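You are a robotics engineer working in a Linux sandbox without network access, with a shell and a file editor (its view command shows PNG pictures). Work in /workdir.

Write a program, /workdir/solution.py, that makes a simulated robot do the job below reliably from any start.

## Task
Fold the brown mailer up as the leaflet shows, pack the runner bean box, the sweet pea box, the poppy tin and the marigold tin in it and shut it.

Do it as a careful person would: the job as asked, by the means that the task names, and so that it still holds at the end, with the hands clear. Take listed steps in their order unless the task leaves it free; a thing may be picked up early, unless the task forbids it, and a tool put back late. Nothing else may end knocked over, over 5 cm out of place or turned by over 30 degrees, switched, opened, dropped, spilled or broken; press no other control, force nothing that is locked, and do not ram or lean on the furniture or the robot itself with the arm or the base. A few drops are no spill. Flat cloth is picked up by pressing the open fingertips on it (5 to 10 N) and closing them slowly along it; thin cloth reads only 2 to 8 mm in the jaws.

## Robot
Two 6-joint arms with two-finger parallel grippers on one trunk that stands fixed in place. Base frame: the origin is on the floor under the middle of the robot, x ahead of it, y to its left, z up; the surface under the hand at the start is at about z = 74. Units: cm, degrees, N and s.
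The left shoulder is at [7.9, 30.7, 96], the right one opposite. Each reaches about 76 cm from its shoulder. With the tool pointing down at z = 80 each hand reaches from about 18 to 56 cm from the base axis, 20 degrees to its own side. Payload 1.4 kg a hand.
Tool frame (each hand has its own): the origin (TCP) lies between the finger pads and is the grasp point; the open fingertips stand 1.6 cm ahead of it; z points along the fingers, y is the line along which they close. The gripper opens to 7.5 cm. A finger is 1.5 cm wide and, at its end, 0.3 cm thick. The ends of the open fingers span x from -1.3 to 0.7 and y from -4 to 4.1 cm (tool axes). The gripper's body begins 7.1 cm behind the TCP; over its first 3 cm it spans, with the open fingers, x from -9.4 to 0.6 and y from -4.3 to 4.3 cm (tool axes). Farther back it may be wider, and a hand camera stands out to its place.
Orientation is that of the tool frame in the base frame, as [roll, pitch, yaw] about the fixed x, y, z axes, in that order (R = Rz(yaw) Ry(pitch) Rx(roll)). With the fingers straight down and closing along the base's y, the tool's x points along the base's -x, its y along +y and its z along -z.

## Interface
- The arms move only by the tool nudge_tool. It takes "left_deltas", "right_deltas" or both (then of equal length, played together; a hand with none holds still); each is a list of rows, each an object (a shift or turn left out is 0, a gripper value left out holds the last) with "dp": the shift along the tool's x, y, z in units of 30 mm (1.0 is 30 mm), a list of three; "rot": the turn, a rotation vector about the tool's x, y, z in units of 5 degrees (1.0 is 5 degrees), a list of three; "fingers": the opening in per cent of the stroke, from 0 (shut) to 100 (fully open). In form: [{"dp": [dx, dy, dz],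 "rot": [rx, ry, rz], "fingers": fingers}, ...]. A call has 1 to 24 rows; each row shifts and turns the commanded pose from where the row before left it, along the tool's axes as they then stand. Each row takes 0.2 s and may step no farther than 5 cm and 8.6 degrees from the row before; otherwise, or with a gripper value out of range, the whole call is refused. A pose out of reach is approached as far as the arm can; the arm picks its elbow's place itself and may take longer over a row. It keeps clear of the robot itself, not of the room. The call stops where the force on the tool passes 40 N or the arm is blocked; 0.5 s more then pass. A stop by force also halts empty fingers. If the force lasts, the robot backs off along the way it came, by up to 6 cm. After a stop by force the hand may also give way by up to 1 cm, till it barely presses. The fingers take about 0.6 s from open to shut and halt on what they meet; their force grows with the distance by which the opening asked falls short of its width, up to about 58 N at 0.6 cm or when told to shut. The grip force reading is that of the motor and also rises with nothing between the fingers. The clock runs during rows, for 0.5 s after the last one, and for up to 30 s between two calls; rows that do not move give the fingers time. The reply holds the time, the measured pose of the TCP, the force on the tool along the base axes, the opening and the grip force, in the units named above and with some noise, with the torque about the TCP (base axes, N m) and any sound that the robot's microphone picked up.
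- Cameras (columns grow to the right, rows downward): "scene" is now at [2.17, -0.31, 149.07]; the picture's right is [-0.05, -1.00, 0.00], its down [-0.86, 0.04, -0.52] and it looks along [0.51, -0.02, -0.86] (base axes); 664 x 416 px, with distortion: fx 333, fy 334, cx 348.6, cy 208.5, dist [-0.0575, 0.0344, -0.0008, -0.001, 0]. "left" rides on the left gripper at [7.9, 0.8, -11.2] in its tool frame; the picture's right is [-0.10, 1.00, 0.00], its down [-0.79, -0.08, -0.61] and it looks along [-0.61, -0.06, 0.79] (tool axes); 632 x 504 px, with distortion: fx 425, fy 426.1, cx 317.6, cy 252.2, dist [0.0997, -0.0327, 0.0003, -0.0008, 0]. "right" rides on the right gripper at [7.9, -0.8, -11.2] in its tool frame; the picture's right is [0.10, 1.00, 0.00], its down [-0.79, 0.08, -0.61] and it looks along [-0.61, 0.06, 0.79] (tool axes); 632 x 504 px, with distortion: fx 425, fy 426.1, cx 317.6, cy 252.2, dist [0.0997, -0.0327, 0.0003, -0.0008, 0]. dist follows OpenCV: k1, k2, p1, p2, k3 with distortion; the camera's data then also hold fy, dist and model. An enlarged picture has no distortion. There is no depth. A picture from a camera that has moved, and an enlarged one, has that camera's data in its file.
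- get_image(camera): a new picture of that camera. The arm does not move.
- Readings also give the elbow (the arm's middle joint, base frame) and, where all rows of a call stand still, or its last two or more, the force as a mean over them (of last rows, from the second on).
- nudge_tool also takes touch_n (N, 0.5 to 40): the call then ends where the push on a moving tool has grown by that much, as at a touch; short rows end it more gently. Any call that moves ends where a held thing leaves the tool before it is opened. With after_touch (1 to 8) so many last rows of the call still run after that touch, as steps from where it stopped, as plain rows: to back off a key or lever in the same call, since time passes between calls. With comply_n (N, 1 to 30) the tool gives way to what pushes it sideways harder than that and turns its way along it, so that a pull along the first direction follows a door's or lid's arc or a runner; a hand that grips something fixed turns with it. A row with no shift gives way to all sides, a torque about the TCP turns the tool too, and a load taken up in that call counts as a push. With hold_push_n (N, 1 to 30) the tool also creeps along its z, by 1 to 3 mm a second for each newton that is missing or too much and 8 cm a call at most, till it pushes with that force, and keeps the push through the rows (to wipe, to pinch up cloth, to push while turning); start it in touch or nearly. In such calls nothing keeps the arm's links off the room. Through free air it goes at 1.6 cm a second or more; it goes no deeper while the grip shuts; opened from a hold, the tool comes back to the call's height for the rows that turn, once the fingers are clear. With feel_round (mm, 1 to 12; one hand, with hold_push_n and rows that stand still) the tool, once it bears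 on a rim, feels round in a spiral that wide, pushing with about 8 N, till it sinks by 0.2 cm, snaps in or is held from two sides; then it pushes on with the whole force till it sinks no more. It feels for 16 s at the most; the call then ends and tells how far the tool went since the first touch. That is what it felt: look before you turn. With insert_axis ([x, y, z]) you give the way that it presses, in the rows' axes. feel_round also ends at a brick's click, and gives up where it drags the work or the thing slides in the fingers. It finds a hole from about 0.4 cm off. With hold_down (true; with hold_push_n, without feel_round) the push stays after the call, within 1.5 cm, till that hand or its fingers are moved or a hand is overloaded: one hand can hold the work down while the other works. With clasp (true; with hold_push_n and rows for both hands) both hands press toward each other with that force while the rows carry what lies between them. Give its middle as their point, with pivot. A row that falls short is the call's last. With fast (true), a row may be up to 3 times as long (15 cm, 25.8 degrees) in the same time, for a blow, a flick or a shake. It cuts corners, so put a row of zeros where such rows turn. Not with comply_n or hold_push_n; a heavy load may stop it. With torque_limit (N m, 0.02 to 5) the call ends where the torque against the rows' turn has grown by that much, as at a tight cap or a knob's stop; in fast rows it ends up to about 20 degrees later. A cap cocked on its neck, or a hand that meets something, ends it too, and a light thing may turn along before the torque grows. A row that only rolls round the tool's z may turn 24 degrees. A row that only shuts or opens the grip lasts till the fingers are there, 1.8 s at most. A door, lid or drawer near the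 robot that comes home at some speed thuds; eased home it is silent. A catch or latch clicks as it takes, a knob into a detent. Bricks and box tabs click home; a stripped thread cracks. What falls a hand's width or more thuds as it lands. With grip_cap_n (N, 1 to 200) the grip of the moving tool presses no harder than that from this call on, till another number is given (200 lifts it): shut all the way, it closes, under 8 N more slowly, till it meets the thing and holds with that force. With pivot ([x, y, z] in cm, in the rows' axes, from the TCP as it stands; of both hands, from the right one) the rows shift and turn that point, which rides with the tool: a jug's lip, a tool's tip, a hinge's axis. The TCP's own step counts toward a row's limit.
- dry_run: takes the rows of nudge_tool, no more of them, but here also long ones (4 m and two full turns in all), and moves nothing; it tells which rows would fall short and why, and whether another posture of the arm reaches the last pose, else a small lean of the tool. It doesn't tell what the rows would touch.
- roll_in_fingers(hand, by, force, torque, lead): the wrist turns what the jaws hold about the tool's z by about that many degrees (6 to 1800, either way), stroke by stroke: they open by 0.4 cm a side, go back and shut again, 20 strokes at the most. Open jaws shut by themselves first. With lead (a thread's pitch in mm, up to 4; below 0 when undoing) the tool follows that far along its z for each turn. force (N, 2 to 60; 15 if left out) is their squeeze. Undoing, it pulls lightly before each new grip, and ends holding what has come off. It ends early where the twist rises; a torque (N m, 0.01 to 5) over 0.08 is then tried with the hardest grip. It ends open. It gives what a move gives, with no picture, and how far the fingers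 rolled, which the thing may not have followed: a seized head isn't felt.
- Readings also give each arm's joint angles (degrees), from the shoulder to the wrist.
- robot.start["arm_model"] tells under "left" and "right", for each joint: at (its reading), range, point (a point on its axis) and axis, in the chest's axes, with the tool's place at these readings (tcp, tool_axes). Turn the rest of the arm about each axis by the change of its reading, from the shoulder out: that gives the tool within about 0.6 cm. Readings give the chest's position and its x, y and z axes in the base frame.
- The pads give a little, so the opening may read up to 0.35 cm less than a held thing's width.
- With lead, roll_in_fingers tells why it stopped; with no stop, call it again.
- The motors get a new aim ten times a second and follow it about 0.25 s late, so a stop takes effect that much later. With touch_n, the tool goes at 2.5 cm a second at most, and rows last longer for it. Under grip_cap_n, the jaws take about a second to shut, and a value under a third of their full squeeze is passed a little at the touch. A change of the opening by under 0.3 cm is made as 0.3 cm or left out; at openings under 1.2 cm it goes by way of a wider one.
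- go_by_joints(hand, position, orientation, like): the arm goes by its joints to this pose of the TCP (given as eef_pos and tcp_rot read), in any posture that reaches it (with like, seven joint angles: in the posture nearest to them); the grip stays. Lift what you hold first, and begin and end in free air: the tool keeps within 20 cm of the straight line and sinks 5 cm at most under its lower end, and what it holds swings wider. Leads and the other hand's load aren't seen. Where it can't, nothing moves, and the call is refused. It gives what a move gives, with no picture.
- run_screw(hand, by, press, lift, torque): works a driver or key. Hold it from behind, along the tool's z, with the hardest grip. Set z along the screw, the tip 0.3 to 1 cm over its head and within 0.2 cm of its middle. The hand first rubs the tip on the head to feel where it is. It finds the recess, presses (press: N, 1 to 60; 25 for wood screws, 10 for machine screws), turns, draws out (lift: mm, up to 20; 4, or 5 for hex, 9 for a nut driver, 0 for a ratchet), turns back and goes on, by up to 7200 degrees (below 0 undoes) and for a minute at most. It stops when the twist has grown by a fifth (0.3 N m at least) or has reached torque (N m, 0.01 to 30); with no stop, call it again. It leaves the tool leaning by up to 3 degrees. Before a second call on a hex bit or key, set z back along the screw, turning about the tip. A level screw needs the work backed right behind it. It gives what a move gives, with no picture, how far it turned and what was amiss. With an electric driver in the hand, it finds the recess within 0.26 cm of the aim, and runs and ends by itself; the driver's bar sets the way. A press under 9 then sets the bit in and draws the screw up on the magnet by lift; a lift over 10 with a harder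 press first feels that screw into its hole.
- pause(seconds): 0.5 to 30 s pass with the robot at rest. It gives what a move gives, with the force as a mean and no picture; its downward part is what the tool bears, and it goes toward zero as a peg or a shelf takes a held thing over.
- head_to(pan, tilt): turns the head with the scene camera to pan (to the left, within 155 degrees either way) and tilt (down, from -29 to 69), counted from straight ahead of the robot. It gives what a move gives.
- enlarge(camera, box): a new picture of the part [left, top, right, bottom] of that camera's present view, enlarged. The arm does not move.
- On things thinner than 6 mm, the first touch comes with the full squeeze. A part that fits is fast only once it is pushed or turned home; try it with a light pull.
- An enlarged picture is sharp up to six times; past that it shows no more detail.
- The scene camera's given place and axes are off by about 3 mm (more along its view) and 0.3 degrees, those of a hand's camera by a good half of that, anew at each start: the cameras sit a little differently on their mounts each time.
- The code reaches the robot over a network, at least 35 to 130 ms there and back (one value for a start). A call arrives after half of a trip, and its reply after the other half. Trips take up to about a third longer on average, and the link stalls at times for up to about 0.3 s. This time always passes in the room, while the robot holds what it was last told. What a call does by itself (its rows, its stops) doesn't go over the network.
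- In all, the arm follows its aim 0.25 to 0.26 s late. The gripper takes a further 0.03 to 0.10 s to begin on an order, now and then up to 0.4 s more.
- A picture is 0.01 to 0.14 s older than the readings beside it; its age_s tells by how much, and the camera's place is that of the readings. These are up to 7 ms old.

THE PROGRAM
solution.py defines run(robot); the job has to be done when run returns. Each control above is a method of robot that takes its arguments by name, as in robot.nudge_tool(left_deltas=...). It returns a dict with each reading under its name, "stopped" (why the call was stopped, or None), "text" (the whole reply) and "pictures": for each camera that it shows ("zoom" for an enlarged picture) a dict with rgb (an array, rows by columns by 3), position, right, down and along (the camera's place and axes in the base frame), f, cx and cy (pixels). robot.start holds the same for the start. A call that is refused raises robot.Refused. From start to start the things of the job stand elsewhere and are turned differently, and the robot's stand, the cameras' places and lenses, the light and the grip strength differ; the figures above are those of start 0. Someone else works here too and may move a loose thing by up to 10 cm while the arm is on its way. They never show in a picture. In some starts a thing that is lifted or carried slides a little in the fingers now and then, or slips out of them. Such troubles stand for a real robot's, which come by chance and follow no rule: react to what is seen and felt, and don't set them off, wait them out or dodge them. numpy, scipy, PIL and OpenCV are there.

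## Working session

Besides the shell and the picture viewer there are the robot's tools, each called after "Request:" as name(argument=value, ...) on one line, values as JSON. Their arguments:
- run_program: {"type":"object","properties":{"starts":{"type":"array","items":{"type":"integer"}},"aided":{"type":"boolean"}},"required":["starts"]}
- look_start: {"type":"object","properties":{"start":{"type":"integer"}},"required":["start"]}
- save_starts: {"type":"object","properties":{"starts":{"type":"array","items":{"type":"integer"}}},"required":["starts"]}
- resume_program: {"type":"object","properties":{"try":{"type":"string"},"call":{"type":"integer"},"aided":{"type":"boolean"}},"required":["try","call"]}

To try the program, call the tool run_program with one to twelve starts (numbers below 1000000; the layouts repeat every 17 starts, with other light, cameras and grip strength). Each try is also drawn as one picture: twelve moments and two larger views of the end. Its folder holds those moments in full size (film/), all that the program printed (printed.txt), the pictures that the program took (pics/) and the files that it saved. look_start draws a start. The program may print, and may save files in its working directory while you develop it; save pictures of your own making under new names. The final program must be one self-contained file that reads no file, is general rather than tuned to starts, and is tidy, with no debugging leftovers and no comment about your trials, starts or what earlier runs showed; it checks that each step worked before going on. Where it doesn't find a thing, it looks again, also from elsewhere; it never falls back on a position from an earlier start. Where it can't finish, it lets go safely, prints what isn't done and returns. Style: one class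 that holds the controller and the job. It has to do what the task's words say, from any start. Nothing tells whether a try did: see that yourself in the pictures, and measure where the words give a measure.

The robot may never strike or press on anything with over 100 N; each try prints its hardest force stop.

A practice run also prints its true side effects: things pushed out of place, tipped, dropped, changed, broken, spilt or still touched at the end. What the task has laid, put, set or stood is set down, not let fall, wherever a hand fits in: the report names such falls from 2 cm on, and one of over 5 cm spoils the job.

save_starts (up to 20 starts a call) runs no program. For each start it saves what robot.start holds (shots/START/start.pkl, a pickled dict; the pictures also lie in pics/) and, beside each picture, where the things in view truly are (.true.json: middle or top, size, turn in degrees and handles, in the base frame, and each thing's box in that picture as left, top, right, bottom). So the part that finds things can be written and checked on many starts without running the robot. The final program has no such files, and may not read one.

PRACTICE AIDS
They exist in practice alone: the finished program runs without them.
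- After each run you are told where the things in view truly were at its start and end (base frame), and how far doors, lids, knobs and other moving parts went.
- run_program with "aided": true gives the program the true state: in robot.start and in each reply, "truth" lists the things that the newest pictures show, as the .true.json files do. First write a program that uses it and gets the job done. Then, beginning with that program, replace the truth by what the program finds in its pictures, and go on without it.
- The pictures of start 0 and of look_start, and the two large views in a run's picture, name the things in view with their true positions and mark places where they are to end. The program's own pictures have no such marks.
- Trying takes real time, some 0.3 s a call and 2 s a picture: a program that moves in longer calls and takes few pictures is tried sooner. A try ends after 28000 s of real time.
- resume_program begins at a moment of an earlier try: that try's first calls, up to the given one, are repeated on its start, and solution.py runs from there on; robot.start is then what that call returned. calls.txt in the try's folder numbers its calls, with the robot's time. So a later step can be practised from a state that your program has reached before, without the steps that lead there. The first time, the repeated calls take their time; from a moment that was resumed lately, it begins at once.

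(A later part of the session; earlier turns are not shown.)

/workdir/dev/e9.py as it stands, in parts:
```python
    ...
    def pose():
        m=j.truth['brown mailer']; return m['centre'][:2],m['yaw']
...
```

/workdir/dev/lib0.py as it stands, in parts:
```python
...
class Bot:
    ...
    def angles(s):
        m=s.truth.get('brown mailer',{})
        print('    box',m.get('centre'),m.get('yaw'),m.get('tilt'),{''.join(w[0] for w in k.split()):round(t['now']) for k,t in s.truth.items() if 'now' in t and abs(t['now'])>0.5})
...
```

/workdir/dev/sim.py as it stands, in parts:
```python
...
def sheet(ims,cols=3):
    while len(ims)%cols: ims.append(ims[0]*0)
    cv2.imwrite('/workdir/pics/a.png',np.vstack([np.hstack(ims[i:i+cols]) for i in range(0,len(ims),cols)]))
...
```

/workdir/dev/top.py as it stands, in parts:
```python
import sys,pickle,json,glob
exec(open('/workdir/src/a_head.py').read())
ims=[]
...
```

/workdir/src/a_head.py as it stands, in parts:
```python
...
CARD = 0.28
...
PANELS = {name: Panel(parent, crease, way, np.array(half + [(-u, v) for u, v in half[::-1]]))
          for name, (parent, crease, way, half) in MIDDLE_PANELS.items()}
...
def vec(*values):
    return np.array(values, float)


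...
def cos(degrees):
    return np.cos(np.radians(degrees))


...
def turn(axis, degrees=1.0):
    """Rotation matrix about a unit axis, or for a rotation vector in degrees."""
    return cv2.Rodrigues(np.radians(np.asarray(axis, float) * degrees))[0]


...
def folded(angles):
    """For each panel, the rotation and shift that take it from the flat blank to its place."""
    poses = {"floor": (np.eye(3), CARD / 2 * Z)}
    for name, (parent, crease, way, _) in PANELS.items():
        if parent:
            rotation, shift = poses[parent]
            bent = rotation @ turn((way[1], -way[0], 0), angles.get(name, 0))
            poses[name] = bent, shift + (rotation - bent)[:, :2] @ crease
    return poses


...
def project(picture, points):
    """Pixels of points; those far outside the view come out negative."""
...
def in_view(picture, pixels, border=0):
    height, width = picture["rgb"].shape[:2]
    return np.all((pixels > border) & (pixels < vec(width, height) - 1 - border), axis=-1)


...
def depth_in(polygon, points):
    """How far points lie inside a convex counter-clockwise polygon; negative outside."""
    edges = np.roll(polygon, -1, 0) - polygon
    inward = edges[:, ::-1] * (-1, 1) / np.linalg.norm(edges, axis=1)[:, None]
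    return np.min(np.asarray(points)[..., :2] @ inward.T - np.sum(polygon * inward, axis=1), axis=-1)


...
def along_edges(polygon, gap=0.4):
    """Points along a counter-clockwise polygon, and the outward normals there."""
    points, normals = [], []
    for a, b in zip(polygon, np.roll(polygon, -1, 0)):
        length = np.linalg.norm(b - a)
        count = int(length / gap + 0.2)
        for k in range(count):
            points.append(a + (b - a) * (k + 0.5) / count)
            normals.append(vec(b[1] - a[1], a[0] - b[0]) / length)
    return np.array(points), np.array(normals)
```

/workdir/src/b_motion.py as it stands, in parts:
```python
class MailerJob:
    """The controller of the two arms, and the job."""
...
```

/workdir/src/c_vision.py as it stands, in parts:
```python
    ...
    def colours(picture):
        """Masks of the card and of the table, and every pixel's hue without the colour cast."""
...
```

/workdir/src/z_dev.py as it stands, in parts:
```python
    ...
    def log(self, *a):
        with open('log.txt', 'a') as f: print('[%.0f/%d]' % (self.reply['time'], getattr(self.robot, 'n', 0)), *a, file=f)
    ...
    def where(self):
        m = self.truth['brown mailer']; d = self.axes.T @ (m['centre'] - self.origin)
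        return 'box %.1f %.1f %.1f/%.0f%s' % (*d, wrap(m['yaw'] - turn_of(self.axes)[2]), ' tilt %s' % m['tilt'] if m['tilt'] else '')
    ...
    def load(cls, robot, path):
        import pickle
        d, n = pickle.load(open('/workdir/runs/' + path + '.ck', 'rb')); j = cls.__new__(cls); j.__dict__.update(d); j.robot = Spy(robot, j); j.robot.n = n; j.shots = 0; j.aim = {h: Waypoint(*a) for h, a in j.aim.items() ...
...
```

```bash
cd /workdir && for s in 11 7 1; do echo "#### $s"; grep -v "^chest\|^head\|elbow" runs/073_start$s/stops.txt | cut -c1-420 | awk '/^call/{c=$0; buf=""} {buf=buf"\n"$0} /^\{/{if (buf ~ /40 N/) print buf}' | grep -v "moment"; done
```

```text
#### 11

call 283
time: 567.5
left_eef_pos: [39.41, 6.14, 76.22]
left_tcp_rot: [-178.9, 19.1, -178.8]
left_ft_force: [2.9, -1.9, 3.2]
left_finger_gap: 0.87
left_gripper_force: 33.7
left_joint angles: [36.3, 38.5, 0.0, 105.0, 20.5, 100.6, 35.8]
right_eef_pos: [38.86, -4.9, 75.2]
right_tcp_rot: [149.1, 14.6, 166.4]
right_ft_force: [0.6, 0.5, -0.9]
right_finger_gap: 0.0
right_gripper_force: 0.0
right_joint angles: [27.8, 36.2, 0.0, 123.3, -10.8, 76.0, 41.3]
left joints allow a turn about the tool's z of: [160.0, -80.0]
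stops so far: 1, the hardest at 40 N
stopped in row 2 (right hand): the force on the tool passed its limit at 40 N (the readings are from after the stop); the commanded pose is now the measured one
{'left': (array([40.7,  6. , 75.6]), array([ 0.37,  0.  , -0.93]), array([ 0., -2.,  0.])), 'right': (array([40. , -2.6, 74.5]), array([ 0.4 ,  0.46, -0.79]), array([  0.,   0., -22.]))}
#### 7

call 247
time: 478.8
left_eef_pos: [38.62, -3.05, 75.31]
left_tcp_rot: [-149.9, 16.4, -169.5]
left_ft_force: [0.3, -0.8, -0.4]
left_finger_gap: 0.0
left_gripper_force: 38.2
left_joint angles: [38.5, 41.6, 0.0, 111.7, -6.3, 81.7, 47.0]
right_eef_pos: [38.63, -26.43, 74.84]
right_tcp_rot: [134.0, 5.4, 174.5]
right_ft_force: [0.4, -1.2, -0.1]
right_finger_gap: 0.0
right_gripper_force: 0.1
right_joint angles: [-14.0, 46.2, 0.0, 110.5, 26.7, 43.8, -12.3]
right joints allow a turn about the tool's z of: [140.0, -110.0]
stops so far: 1, the hardest at 40 N
stopped in row 2 (right hand): the force on the tool passed its limit at 40 N (the readings are from after the stop); the commanded pose is now the measured one
{'left': (array([39.88, -4.59, 74.5 ]), array([ 0.4 , -0.46, -0.79]), array([  0.,   0., -22.])), 'right': (array([ 40.25, -23.7 ,  74.7 ]), array([ 0.13,  0.74, -0.66]), array([0., 0., 0.]))}
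#### 1

call 83
time: 119.6
left_eef_pos: [51.24, 28.27, 75.53]
left_tcp_rot: [-179.2, 1.7, 130.0]
left_ft_force: [0.3, 0.5, 0.4]
left_finger_gap: 0.0
left_gripper_force: 32.7
left_joint angles: [5.5, 59.6, 0.0, 66.7, 53.1, 88.3, -44.6]
right_eef_pos: [30.76, 10.39, 75.82]
right_tcp_rot: [-177.6, 0.7, 124.9]
right_ft_force: [0.7, 0.7, -0.4]
right_finger_gap: 0.0
right_gripper_force: 0.0
right_joint angles: [53.4, 56.4, 0.0, 72.5, 53.6, 89.9, 108.5]
left joints allow a turn about the tool's z of: [70.0, -170.0]
right joints allow a turn about the tool's z of: [0.0, -230.0]
stops so far: 1, the hardest at 40 N
stopped in row 5 (right hand): the force on the tool passed its limit at 40 N (the readings are from after the stop); the commanded pose is now the measured one
{'left': (array([51.59, 27.98, 74.  ]), array([ 0.,  0., -1.]), array([ 0.,  0., -4.])), 'right': (array([30.84, 10.94, 74.  ]), array([ 0.,  0., -1.]), array([ 0.,  0., -4.]))}

call 229
time: 476.6
left_eef_pos: [37.75, 6.33, 75.16]
left_tcp_rot: [-148.7, 18.5, -171.1]
left_ft_force: [-3.3, 2.8, 27.8]
left_finger_gap: 0.0
left_gripper_force: 34.0
left_joint angles: [26.8, 33.9, 0.0, 128.9, -15.7, 74.7, 35.0]
right_eef_pos: [39.9, -3.84, 76.61]
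right_tcp_rot: [179.2, 20.3, 172.7]
right_ft_force: [0.9, -2.3, 13.6]
right_finger_gap: 0.94
right_gripper_force: 10.8
right_joint angles: [39.0, 41.0, 0.0, 99.3, 24.7, 104.0, 44.3]
right joints allow a turn about the tool's z of: [70.0, -170.0]
heard: click, click
stops so far: 1, the hardest at 40 N
{'left': (array([40.18,  4.91, 74.5 ]), array([ 0.4 , -0.46, -0.79]), array([  0.,   0., -22.])), 'right': (array([40.73, -3.7 , 75.6 ]), array([ 0.37, -0.01, -0.93]), array([  0.03,   2.  , -14.  ]))}

call 257
time: 527.3
left_eef_pos: [39.72, 15.04, 76.83]
left_tcp_rot: [-178.7, 21.5, 178.1]
left_ft_force: [-2.4, 2.2, 14.5]
left_finger_gap: 0.94
left_gripper_force: 10.1
left_joint angles: [24.6, 29.1, 0.0, 120.9, 9.5, 96.9, 21.2]
right_eef_pos: [38.6, 4.66, 74.45]
right_tcp_rot: [150.9, 13.9, 163.2]
right_ft_force: [-3.0, -4.0, 26.5]
right_finger_gap: 0.0
right_gripper_force: 39.3
right_joint angles: [40.7, 44.2, 0.0, 108.4, -4.3, 85.2, 55.3]
left joints allow a turn about the tool's z of: [150.0, -100.0]
heard: click, click
stops so far: 1, the hardest at 40 N
{'left': (array([41. , 15.4, 75.6]), array([ 0.37,  0.  , -0.93]), array([  0.,  -2., -14.])), 'right': (array([40.3,  6.8, 74.5]), array([ 0.4 ,  0.46, -0.79]), array([  0.,   0., -22.]))}

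call 374
time: 744.3
left_eef_pos: [47.38, 13.77, 86.59]
left_tcp_rot: [175.8, 65.0, 84.9]
left_ft_force: [0.3, 0.8, -0.3]
left_finger_gap: 1.09
left_gripper_force: 1.6
left_joint angles: [4.2, 37.8, 0.0, 94.2, 40.0, 25.2, -83.2]
right_eef_pos: [43.94, -0.98, 87.15]
right_tcp_rot: [174.3, 57.9, 140.6]
right_ft_force: [0.6, 0.2, -1.3]
right_finger_gap: 0.2
right_gripper_force: 50.0
right_joint angles: [51.6, 42.8, 0.0, 80.4, 47.8, 147.7, 82.9]
right joints allow a turn about the tool's z of: [30.0, -210.0]
stops so far: 1, the hardest at 40 N
stopped in row 16 (left hand): the held thing left the tool; the commanded pose is now the measured one
{'left': (array([46.96, 11.9 , 85.49]), array([-0.03, -0.89, -0.45]), array([0., 0., 0.])), 'right': (array([44.57, -1.24, 86.08]), array([ 0.72, -0.45, -0.53]), array([0., 0., 0.]))}
```

View /workdir/runs/073_start13/film.png

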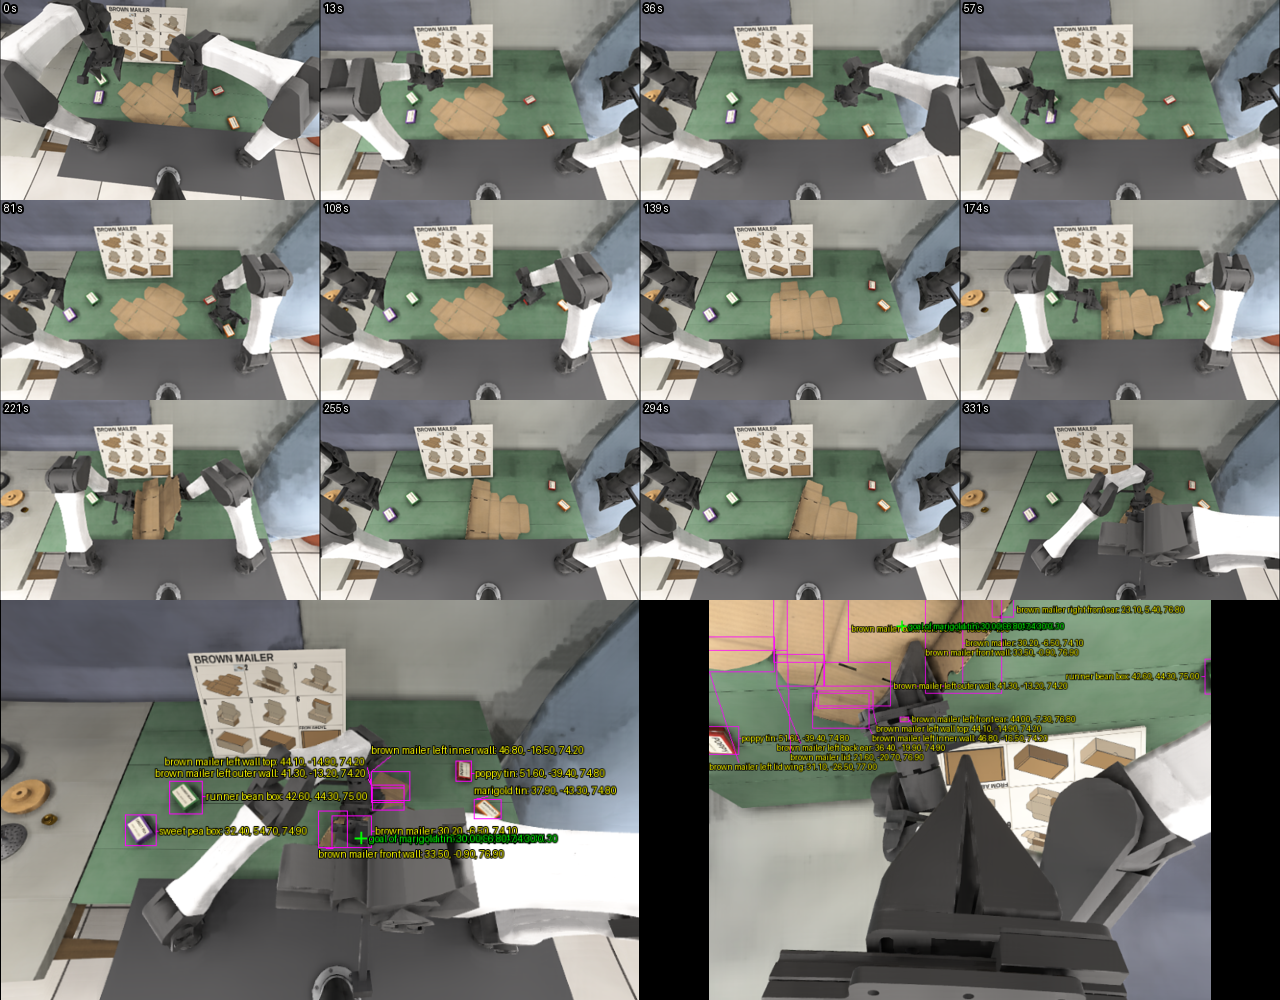

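```bash
cd /workdir && grep -H "front over\|back over\|pressed\|press [0-9]\|PEEK walls" runs/07[23]*/log.txt runs/06[89]*/log.txt | sed 's/runs.//; s/.log.txt//' | cut -c1-170; ls runs/073_start13/film runs/073_start13/pics | head -50
```

```text
073_start1:[192/118] front over {bw:8 lfe:-5 fw:138 rfe:-5} r(-2.8 -3.0 2.6) F(-3 -2 12) box 0.1 0.2 0.1/0
073_start1:[202/120] back over {lbe:-3 bw:138 lfe:-8 fw:140 rfe:-6} l(-3.1 1.7 4.1) F(-4 7 8) box 0.1 0.1 0.1/-1
073_start1:[250/136] press 11.352440180346292
073_start1:[250/136] pressed {lbe:-20 bw:145 lfe:-23 fw:146} l(-3.1 1.3 3.5) F(1 5 7) r(-2.8 -2.7 2.1) F(-1 -3 12) box 0.1 0.1 0.1/-1
073_start1:[260/144] PEEK walls 43.1 2.9/13 lbe:-8 back:84 lfe:-10 rbe:-8 front:88 rfe:-10 stale 11 
073_start1:[806/400] press 3 {llw:98 l:87 tf:92 bw:91 lwt:80 rlw:98 row:90 fw:89 rwt:80 riw:99} l(-0.0 -5.2 6.0) F(0 0 3) box -0.0 0.2 0.1/-2
073_start1:[807/401] press 8 {llw:98 l:91 tf:88 bw:91 lwt:80 rlw:98 row:90 fw:89 rwt:80 riw:99} l(-0.1 -5.5 5.5) F(2 2 6) box -0.0 0.2 0.1/-2
073_start1:[808/402] press 14 {llw:98 l:91 tf:88 bw:91 lwt:80 rlw:98 row:90 fw:89 rwt:80 riw:99} l(-0.3 -5.6 5.3) F(0 -0 11) box -0.0 0.2 0.1/-2
073_start1:[810/403] press 20 {llw:98 l:91 tf:88 bw:91 lwt:80 rlw:98 row:90 fw:89 rwt:80 riw:99} l(-0.4 -5.6 5.1) F(1 -2 17) box -0.0 0.2 0.1/-2
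073_start11:[243/147] front over {bw:8 rfe:-6 fw:138 lfe:-6} l(2.7 -3.5 2.0) F(1 -4 11) box -0.2 -0.0 0.1/0
073_start11:[253/149] back over {rbe:-2 bw:137 rfe:-7 fw:140 lfe:-6} r(3.0 1.6 4.1) F(1 5 6) box -0.2 -0.0 0.1/0
073_start11:[300/165] press 4.0
073_start11:[300/165] pressed {rbe:-17 bw:144 rfe:-6 fw:139} r(3.0 1.2 3.6) F(1 5 6) l(2.7 -3.5 2.1) F(-0 -2 6) box -0.2 -0.0 0.1/0
073_start11:[309/173] PEEK walls 48.3 -0.3/171 rbe:-5 back:83 front:84 stale 13 
073_start13:[169/115] front over {bw:6 fw:135} l(-3.2 -3.5 1.9) F(0 -3 10) box -0.2 0.2 0.1/-0
073_start13:[179/117] back over {bw:35 fw:85} r(-2.3 3.2 3.7) F(5 17 11) box 0.2 -0.2 3.5/-2 tilt 29
073_start13:[227/133] press 4.0
073_start13:[227/133] pressed {bw:42 fw:85} r(-2.0 3.4 2.7) F(5 17 10) l(-3.2 -4.3 0.3) F(0 -7 3) box 0.4 -0.3 3.2/-4 tilt 23
073_start13:[236/141] PEEK walls 31.9 7.7/-176 back:23 front:80 stale 9 tilt 19
073_start7:[216/146] front over {fw:135 bw:8} l(2.8 -3.2 2.3) F(1 -2 8) box 0.1 0.7 0.1/-0
073_start7:[226/148] back over {rbe:-2 rfe:-4 fw:138 bw:137 lfe:-2} r(2.8 1.7 4.0) F(1 5 6) box 0.1 0.6 0.1/-0
073_start7:[273/164] press 5.1683913402072506
073_start7:[273/164] pressed {rbe:-17 rfe:-10 fw:141 bw:144} r(2.8 1.3 3.5) F(-1 5 6) l(2.8 -3.0 2.1) F(0 -3 8) box 0.1 0.6 0.1/-0
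073_start7:[282/172] PEEK walls 39.9 -0.6/-177 rbe:-6 front:84 back:83 stale 12 
068_start13:[173/114] front over {bw:6 lfe:-2 fw:136 rfe:-2} l(-3.0 -3.0 2.5) F(-1 -2 7) box 0.5 0.1 0.1/1
068_start13:[182/117] back over {bw:6 lfe:-4 fw:138 rfe:-4} r(-2.4 1.5 2.2) F(1 2 2) box 0.5 0.1 0.1/1
068_start13:[230/133] press 9.649831624037091
068_start13:[230/133] pressed {bw:6 lfe:-10 fw:141 rfe:-10} r(-1.9 1.4 0.9) F(0 0 -0) l(-3.0 -2.8 2.2) F(-1 -3 11) box 0.5 0.2 0.1/1
068_start13:[239/141] PEEK walls 32.8 7.8/-176 back:6 front:84 stale 10 tilt 6
068_start6:[228/132] front over {lfe:-3 fw:136 rfe:-3 bw:27} l(2.9 -2.9 2.6) F(-1 -2 8) box -0.4 0.1 0.1/-0
068_start6:[238/135] back over {fw:142 rfe:-12 bw:136} r(3.6 1.3 4.0) F(4 3 4) box -0.1 -1.4 0.1/10
068_start6:[284/151] press 6.038190849050153
068_start6:[284/151] pressed {fw:147 rfe:-25 bw:142 rbe:-12} r(3.7 1.0 3.5) F(1 3 6) l(3.5 -3.3 2.1) F(1 -7 8) box -0.1 -1.4 0.1/10
068_start6:[294/159] PEEK walls 40.0 4.0/-161 lfe:-12 front:88 rfe:-12 back:82 stale 13 
068_start9:[180/115] front over {bw:6 fw:49} l(-3.2 -4.6 0.3) F(1 -10 7) box -0.2 1.5 0.1/-1
068_start9:[189/118] back over {bw:6 fw:46} r(-2.1 1.4 2.4) F(0 0 1) box -0.2 1.6 0.8/-1 tilt 6
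068_start9:[237/134] press 4.0
068_start9:[237/134] pressed {bw:6 fw:46} r(-1.9 1.4 1.0) F(-0 0 -1) l(-2.9 -3.7 0.4) F(-0 1 2) box -0.2 1.6 0.7/-1 tilt 5
068_start9:[247/142] PEEK walls 35.4 3.3/-174 back:10 front:46 stale 10 tilt 10
069_start11:[226/135] front over {bw:40 rfe:-5 fw:137 lfe:-5} l(3.2 -3.6 2.0) F(2 -5 11) box -0.3 -0.3 0.1/0
069_start11:[235/138] back over {bw:136 rfe:-6 fw:139} r(3.2 1.3 4.0) F(2 4 5) box -0.3 -0.2 0.1/0
069_start11:[282/154] press 4.0
069_start11:[282/154] pressed {rbe:-13 bw:142 rfe:-7 fw:139} r(3.2 1.0 3.5) F(0 4 7) l(3.1 -3.5 2.0) F(0 -3 6) box -0.3 -0.2 0.1/0
069_start11:[292/162] PEEK walls 48.5 -0.9/173 back:82 front:84 stale 14 
069_start13:[180/117] front over {bw:4 fw:19} l(-2.5 -3.4 0.6) F(1 1 1) box -0.2 -0.0 0.1/-0
069_start13:[189/120] back over {bw:4 fw:19} r(-2.5 1.5 2.3) F(4 2 3) box -0.2 -0.1 0.1/-0
069_start13:[237/136] press 4.0
069_start13:[237/136] pressed {bw:4 fw:18} r(-2.0 1.3 0.7) F(-1 1 1) l(-2.7 -3.3 0.6) F(2 0 2) box -0.2 -0.1 0.2/-0
069_start13:[246/144] PEEK walls 32.9 10.0/-173 back:5 front:25 stale 10 tilt 5
069_start15:[163/107] front over {rfe:-7 bw:39 fw:138 lfe:-7} r(-2.8 -3.4 2.1) F(-1 -6 10) box 0.4 -0.2 0.1/0
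069_start15:[172/110] back over {lbe:-2 bw:138 fw:140 lfe:-7} l(-3.2 1.5 4.1) F(-0 5 4) box 0.4 -0.0 0.1/0
069_start15:[219/126] press 4.0
069_start15:[219/126] pressed {lbe:-17 bw:144 fw:141 lfe:-11} l(-3.2 1.1 3.6) F(-0 3 7) r(-2.8 -3.2 2.1) F(0 -4 7) box 0.4 -0.0 0.1/0
069_start15:[228/134] PEEK walls 39.0 0.8/1 lbe:-6 back:83 front:85 stale 12 
069_start2:[196/116] front over {bw:5 fw:19} r(-3.2 -3.5 0.6) F(1 1 3) box 0.2 -0.2 0.1/-0
069_start2:[206/119] back over {bw:5 fw:19} l(-4.0 1.7 2.5) F(-1 1 2) box 0.2 -0.2 0.1/-0
069_start2:[253/135] press 4.0
069_start2:[253/135] pressed {bw:5 fw:19} l(-4.3 1.6 1.1) F(1 0 0) r(-3.1 -3.4 0.7) F(-1 -0 2) box 0.2 -0.3 0.2/-0
069_start2:[263/143] PEEK walls 37.2 -10.3/-7 back:5 front:26 stale 9 tilt 5
069_start3:[246/163] front over {lfe:-6 bw:40 fw:138 rfe:-6} r(-2.8 -3.2 2.5) F(1 -3 10) box 0.1 -0.2 0.1/-0
069_start3:[255/166] back over {lfe:-7 lbe:-2 bw:137 fw:139 rfe:-7} l(-3.2 1.5 4.2) F(-0 3 5) box 0.1 -0.1 0.1/-0
069_start3:[303/182] press 8.24762378861945
069_start3:[303/182] pressed {lfe:-17 lbe:-18 bw:144 fw:144} l(-3.2 1.0 3.7) F(-1 3 8) r(-2.8 -3.0 2.1) F(-1 -4 11) box 0.1 -0.1 0.1/-0
069_start3:[313/190] PEEK walls 39.8 -1.5/0 lfe:-6 lbe:-6 back:83 rbe:-6 front:86 rfe:-6 stale 12 
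069_start6:[234/135] front over {lfe:-6 fw:138 rfe:-6 bw:39} l(2.9 -3.0 2.6) F(-1 -2 8) box -0.4 -0.2 0.1/0
069_start6:[243/138] back over {fw:139 rfe:-6 bw:137 rbe:-2} r(3.2 1.4 4.0) F(3 5 7) box -0.4 -0.2 0.1/0
069_start6:[290/154] press 10.973089799807468
069_start6:[290/154] pressed {fw:145 rfe:-19 bw:143 rbe:-16} r(3.2 1.1 3.5) F(1 4 7) l(3.0 -2.8 2.2) F(-0 -4 12) box -0.4 -0.2 0.1/0
069_start6:[300/162] PEEK walls 39.5 2.7/-170 lfe:-8 front:86 rfe:-8 back:83 rbe:-4 stale 12 
069_start9:[196/127] front over {bw:5 fw:19} l(-2.9 -3.3 0.5) F(-1 -0 5) box -0.1 0.1 0.1/-0
069_start9:[205/130] back over {bw:5 fw:19} r(-2.1 1.4 2.3) F(-0 1 1) box -0.1 0.1 0.1/-0
069_start9:[252/146] press 4.0
069_start9:[252/146] pressed {bw:5 fw:18} r(-1.9 1.3 0.9) F(1 -0 1) l(-2.9 -3.2 0.6) F(1 0 2) box -0.2 0.0 0.2/-0
069_start9:[262/154] PEEK walls 35.3 5.3/-173 back:5 front:26 stale 10 tilt 5
runs/073_start13/film:
00_0s.png
01_13s.png
02_36s.png
03_57s.png
04_81s.png
05_108s.png
06_139s.png
07_174s.png
08_221s.png
09_255s.png
10_294s.png
11_331s.png

runs/073_start13/pics:
000_left.json
000_left.png
000_right.json
000_right.png
000_scene.json
000_scene.png
005_scene.json
005_scene.png
006_scene.json
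006_scene.png
007_zoom.json
007_zoom.png
009_left.json
009_left.png
012_left.json
012_left.png
014_left.json
014_left.png
016_left.json
016_left.png
019_left.json
019_left.png
021_left.json
021_left.png
024_left.json
024_left.png
026_left.json
026_left.png
030_right.json
030_right.png
033_right.json
033_right.png
035_right.json
035_right.png
037_right.json
```

```bash
cd /workdir && ls runs/*/look*.pkl | wc -l && ls runs/073_start1/look* && cat dev/lib.py && python3 - <<'E'
import pickle,glob,cv2,numpy as np
ims=[]
for f in sorted(glob.glob('runs/073_start1/look*.pkl')):
    d=pickle.load(open(f,'rb')); im=d['pic']['rgb']; print(f,im.shape,round(d['pic']['f']))
    if any(k in f for k in ('01','02','04','05','06','10','11','12','13')): ims.append(cv2.resize(im[:,:,::-1],(520,480),interpolation=cv2.INTER_AREA))
ims=ims[:9]
while len(ims)%3: ims.append(ims[0]*0)
cv2.imwrite('pics/a.png',np.vstack([np.hstack(ims[i:i+3]) for i in range(0,len(ims),3)]))
E
```

```text
99
runs/073_start1/look01_walls.pkl
runs/073_start1/look02_carried.pkl
runs/073_start1/look03_carried.pkl
runs/073_start1/look04_ears.pkl
runs/073_start1/look05_ears.pkl
runs/073_start1/look06_side1.pkl
runs/073_start1/look07_side2.pkl
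runs/073_start1/look08_packed.pkl
runs/073_start1/look09_packed.pkl
runs/073_start1/look10_packed.pkl
runs/073_start1/look11_packed.pkl
runs/073_start1/look12_flap.pkl
runs/073_start1/look13_wings.pkl
runs/073_start1/look14_shut.pkl
"""offline access to the src chunks"""
import glob,pickle,sys
src=''.join(open(f).read() for f in sorted(glob.glob('/workdir/src/[a-y]_*.py')))+open('/workdir/src/z_dev.py').read()+open('/workdir/dev/x1.py').read()
exec(compile(src,'all','exec'))
class Fake:
    class Refused(Exception): pass
    def __init__(s,start): s.start=start
def start(n): return pickle.load(open(f'/workdir/shots/{n}/start.pkl','rb'))
def ck(path): return MailerJob.load(Fake(None),path)
runs/073_start1/look01_walls.pkl (415, 664, 3) 861
runs/073_start1/look02_carried.pkl (415, 664, 3) 876
runs/073_start1/look03_carried.pkl (415, 664, 3) 871
runs/073_start1/look04_ears.pkl (415, 664, 3) 876
runs/073_start1/look05_ears.pkl (415, 664, 3) 876
runs/073_start1/look06_side1.pkl (415, 664, 3) 876
runs/073_start1/look07_side2.pkl (415, 664, 3) 876
runs/073_start1/look08_packed.pkl (415, 664, 3) 876
runs/073_start1/look09_packed.pkl (415, 664, 3) 876
runs/073_start1/look10_packed.pkl (415, 664, 3) 876
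runs/073_start1/look11_packed.pkl (415, 664, 3) 876
runs/073_start1/look12_flap.pkl (415, 664, 3) 882
runs/073_start1/look13_wings.pkl (415, 664, 3) 881
runs/073_start1/look14_shut.pkl (415, 664, 3) 886
```

View /workdir/pics/a.png

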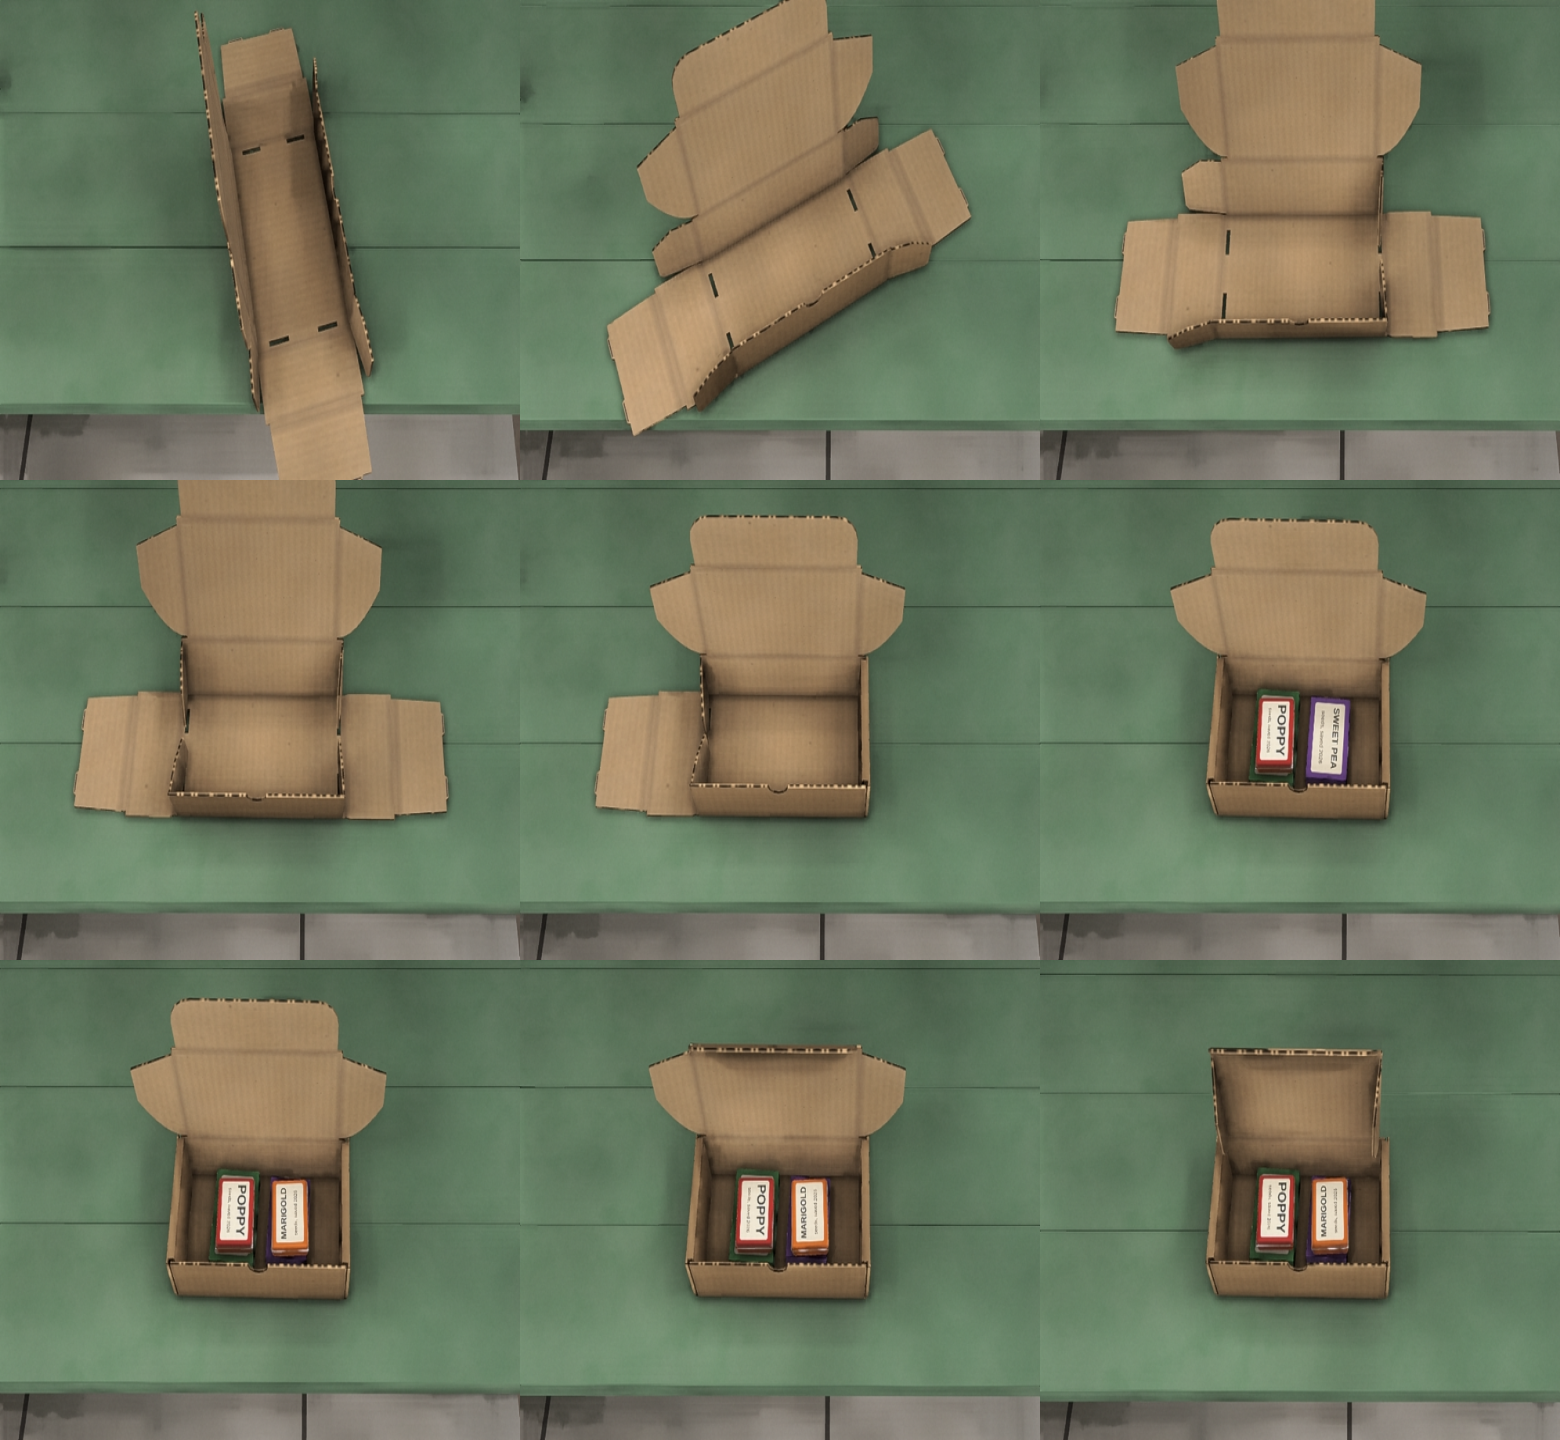

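```bash
cd /workdir && python3 - <<'E'
import re
s=open('src/a_head.py').read()
s=s.replace('''    poses = {"floor": (np.eye(3), CARD / 2 * Z)}
''','''    tipped = turn(X, -angles.get("floor", 0))  # about the back crease
    poses = {"floor": (tipped, CARD / 2 * Z + 5.65 * (Y - tipped[:, 1]))}
''')
s=s.replace('''    return np.array(points), np.array(normals)

''','''    return np.array(points), np.array(normals)


class Likeness:
    """Scores how well a state of the mailer explains a picture."""

    def __init__(self, picture, card, doubtful):
        self.picture = picture
        self.evidence = np.where(card, 1 - 0.7 * doubtful, -1).astype(np.float32)
        level = cv2.GaussianBlur(np.log(picture["rgb"][..., 0].astype(np.float32) + 12), (0, 0), 0.8)
        dy, dx = np.gradient(level)
        self.tensor = cv2.GaussianBlur(np.dstack([dx * dx, 2 * dx * dy, dy * dy]), (0, 0), 1.3)
        self.scale = picture["f"] / 80  # pixels per cm
        self.labels = np.full((600, 600), 255, np.uint8)  # which panel is where in the flat blank
        corners, edges = [], []
        for k, panel in enumerate(PANELS.values()):
            cv2.fillConvexPoly(self.labels, np.round(10 * panel.corners + 300).astype(np.int32), k)
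            corners += [(k, *corner, w) for corner in panel.corners for w in (-CARD / 2, CARD / 2)]
            points, normals = along_edges(panel.corners, 0.7)
            cut = np.ones(len(points), bool)
            for other in PANELS.values():
                cut &= depth_in(other.corners, points + 0.08 * normals) < 0
            own = cut | (normals @ (panel.way or (0, 0)) < -0.999)
            edges += [(k, *point, 0, *normal, 0, c) for point, normal, c in zip(points[own], normals[own], cut[own])]
        self.corners, self.edges = np.array(corners), np.array(edges)

    def __call__(self, origin, axes, angles):
        poses = folded(angles).values()
        rotations = axes @ np.array([pose[0] for pose in poses])
        shifts = origin + np.array([pose[1] for pose in poses]) @ axes.T

        def placed(panel, points):
            return np.einsum("nij,nj->ni", rotations[panel], points) + shifts[panel]

        panel = self.corners[:, 0].astype(int)
        pixels = np.round(16 * project(self.picture, placed(panel, self.corners[:, 1:]))).astype(np.int32)
        shape = np.zeros(self.evidence.shape, np.uint8)
        for corners in np.split(pixels, 1 + np.flatnonzero(np.diff(panel))):
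            cv2.fillConvexPoly(shape, cv2.convexHull(corners), 1, shift=4)
        area = cv2.mean(self.evidence, shape)[0] * cv2.countNonZero(shape) / self.scale ** 2

        panel, flat, outward, cut = self.edges[:, 0].astype(int), self.edges[:, 1:4], self.edges[:, 4:7], self.edges[:, 7]
        points = placed(panel, flat)
        eye = np.einsum("ki,kij->kj", self.picture["position"] - shifts, rotations)[:, None]
        local = (points - shifts[:, None]) @ rotations
        part = local[..., 2] / (local[..., 2] - eye[..., 2])
        cells = np.clip(10 * (local + part[..., None] * (eye - local))[..., :2] + 300.5, 0, 599).astype(int)
        hidden = (self.labels[cells[..., 1], cells[..., 0]] == np.arange(len(eye))[:, None]) & (part > 0.004)
        pixels = project(self.picture, points)
        dx, dy = (project(self.picture, placed(panel, flat + 0.35 * outward[:, [1, 0, 2]] * (-1, 1, 0))) - pixels).T
        length = np.hypot(dx, dy) + 1e-6
        tensor = cv2.remap(self.tensor, pixels[None].astype(np.float32), None, cv2.INTER_LINEAR)[0]
        energy = np.abs(np.sum(tensor * np.c_[dy * dy, -dx * dy, dx * dx], axis=1)) / length ** 2
        level = np.where(cut, E1, E2) ** 2
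        gain = (energy / (energy + level) - B0) * np.where(cut, 1, W2) * 2 * length / self.scale
        return area + W1 * np.sum(gain[~hidden.any(0) & in_view(self.picture, pixels)])
E1, E2, B0, W1, W2 = 0.06, 0.025, 0.3, 1.0, 0.4

''')
open('src/a_head.py','w').write(s)
E
cat > /tmp/tr.py <<'E'
exec(open('/workdir/dev/sim.py').read())
import time
def load(f):
    d=pickle.load(open(f,'rb')); d['angles']=dict(d['angles']); d['angles']['floor']=d['tilt'] or 0
    if d['tilt']: d['origin']=d['origin']-d['axes']@vec(0,5.65*(1-cos(d['tilt'])),0)
    return d
def overlay(d,o,ax,ang,im=None,col=(255,0,0),z=2):
    p=d['pic']; im=cv2.resize(p['rgb'][:,:,::-1].copy(),None,fx=z,fy=z,interpolation=cv2.INTER_CUBIC) if im is None else im
    for n,(R,t) in folded(ang).items():
        P=project(p,o+(PANELS[n].corners@R[:,:2].T+t)@ax.T); cv2.polylines(im,[np.round(((P+.5)*z-.5)*16).astype(np.int32)],True,col,1,cv2.LINE_AA,4)
    return im
E
cat > /tmp/a.py <<'E'
exec(open('/tmp/tr.py').read())
ims=[]
for f in ['01_walls','05_ears','06_side1','13_wings']:
    d=load('/workdir/runs/073_start1/look%s.pkl'%f); p=d['pic']
    card,table,_=MailerJob.colours(p); L=Likeness(p,card,card*0)
    t=time.time()
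    for _ in range(50): s=L(d['origin'],d['axes'],d['angles'])
    print(s,(time.time()-t)/50,len(L.edges))
    e=L.tensor[...,0]+L.tensor[...,2]; e=e/(e+.06**2)
    im=np.dstack([card*120,e*255,e*255]).astype(np.uint8); im=cv2.resize(im,None,fx=2,fy=2)
    ims+=[overlay(d,d['origin'],d['axes'],d['angles'])[:700,280:1040],im[:700,280:1040]]
sheet(ims[2:4]+ims[6:],2)
E
python3 /tmp/a.py
```

```text
529.4606610852057 0.0009478282928466797 539
854.380476860634 0.0009257268905639649 539
689.8229394776663 0.0009735679626464844 539
316.7868085354292 0.0009506177902221679 539
```

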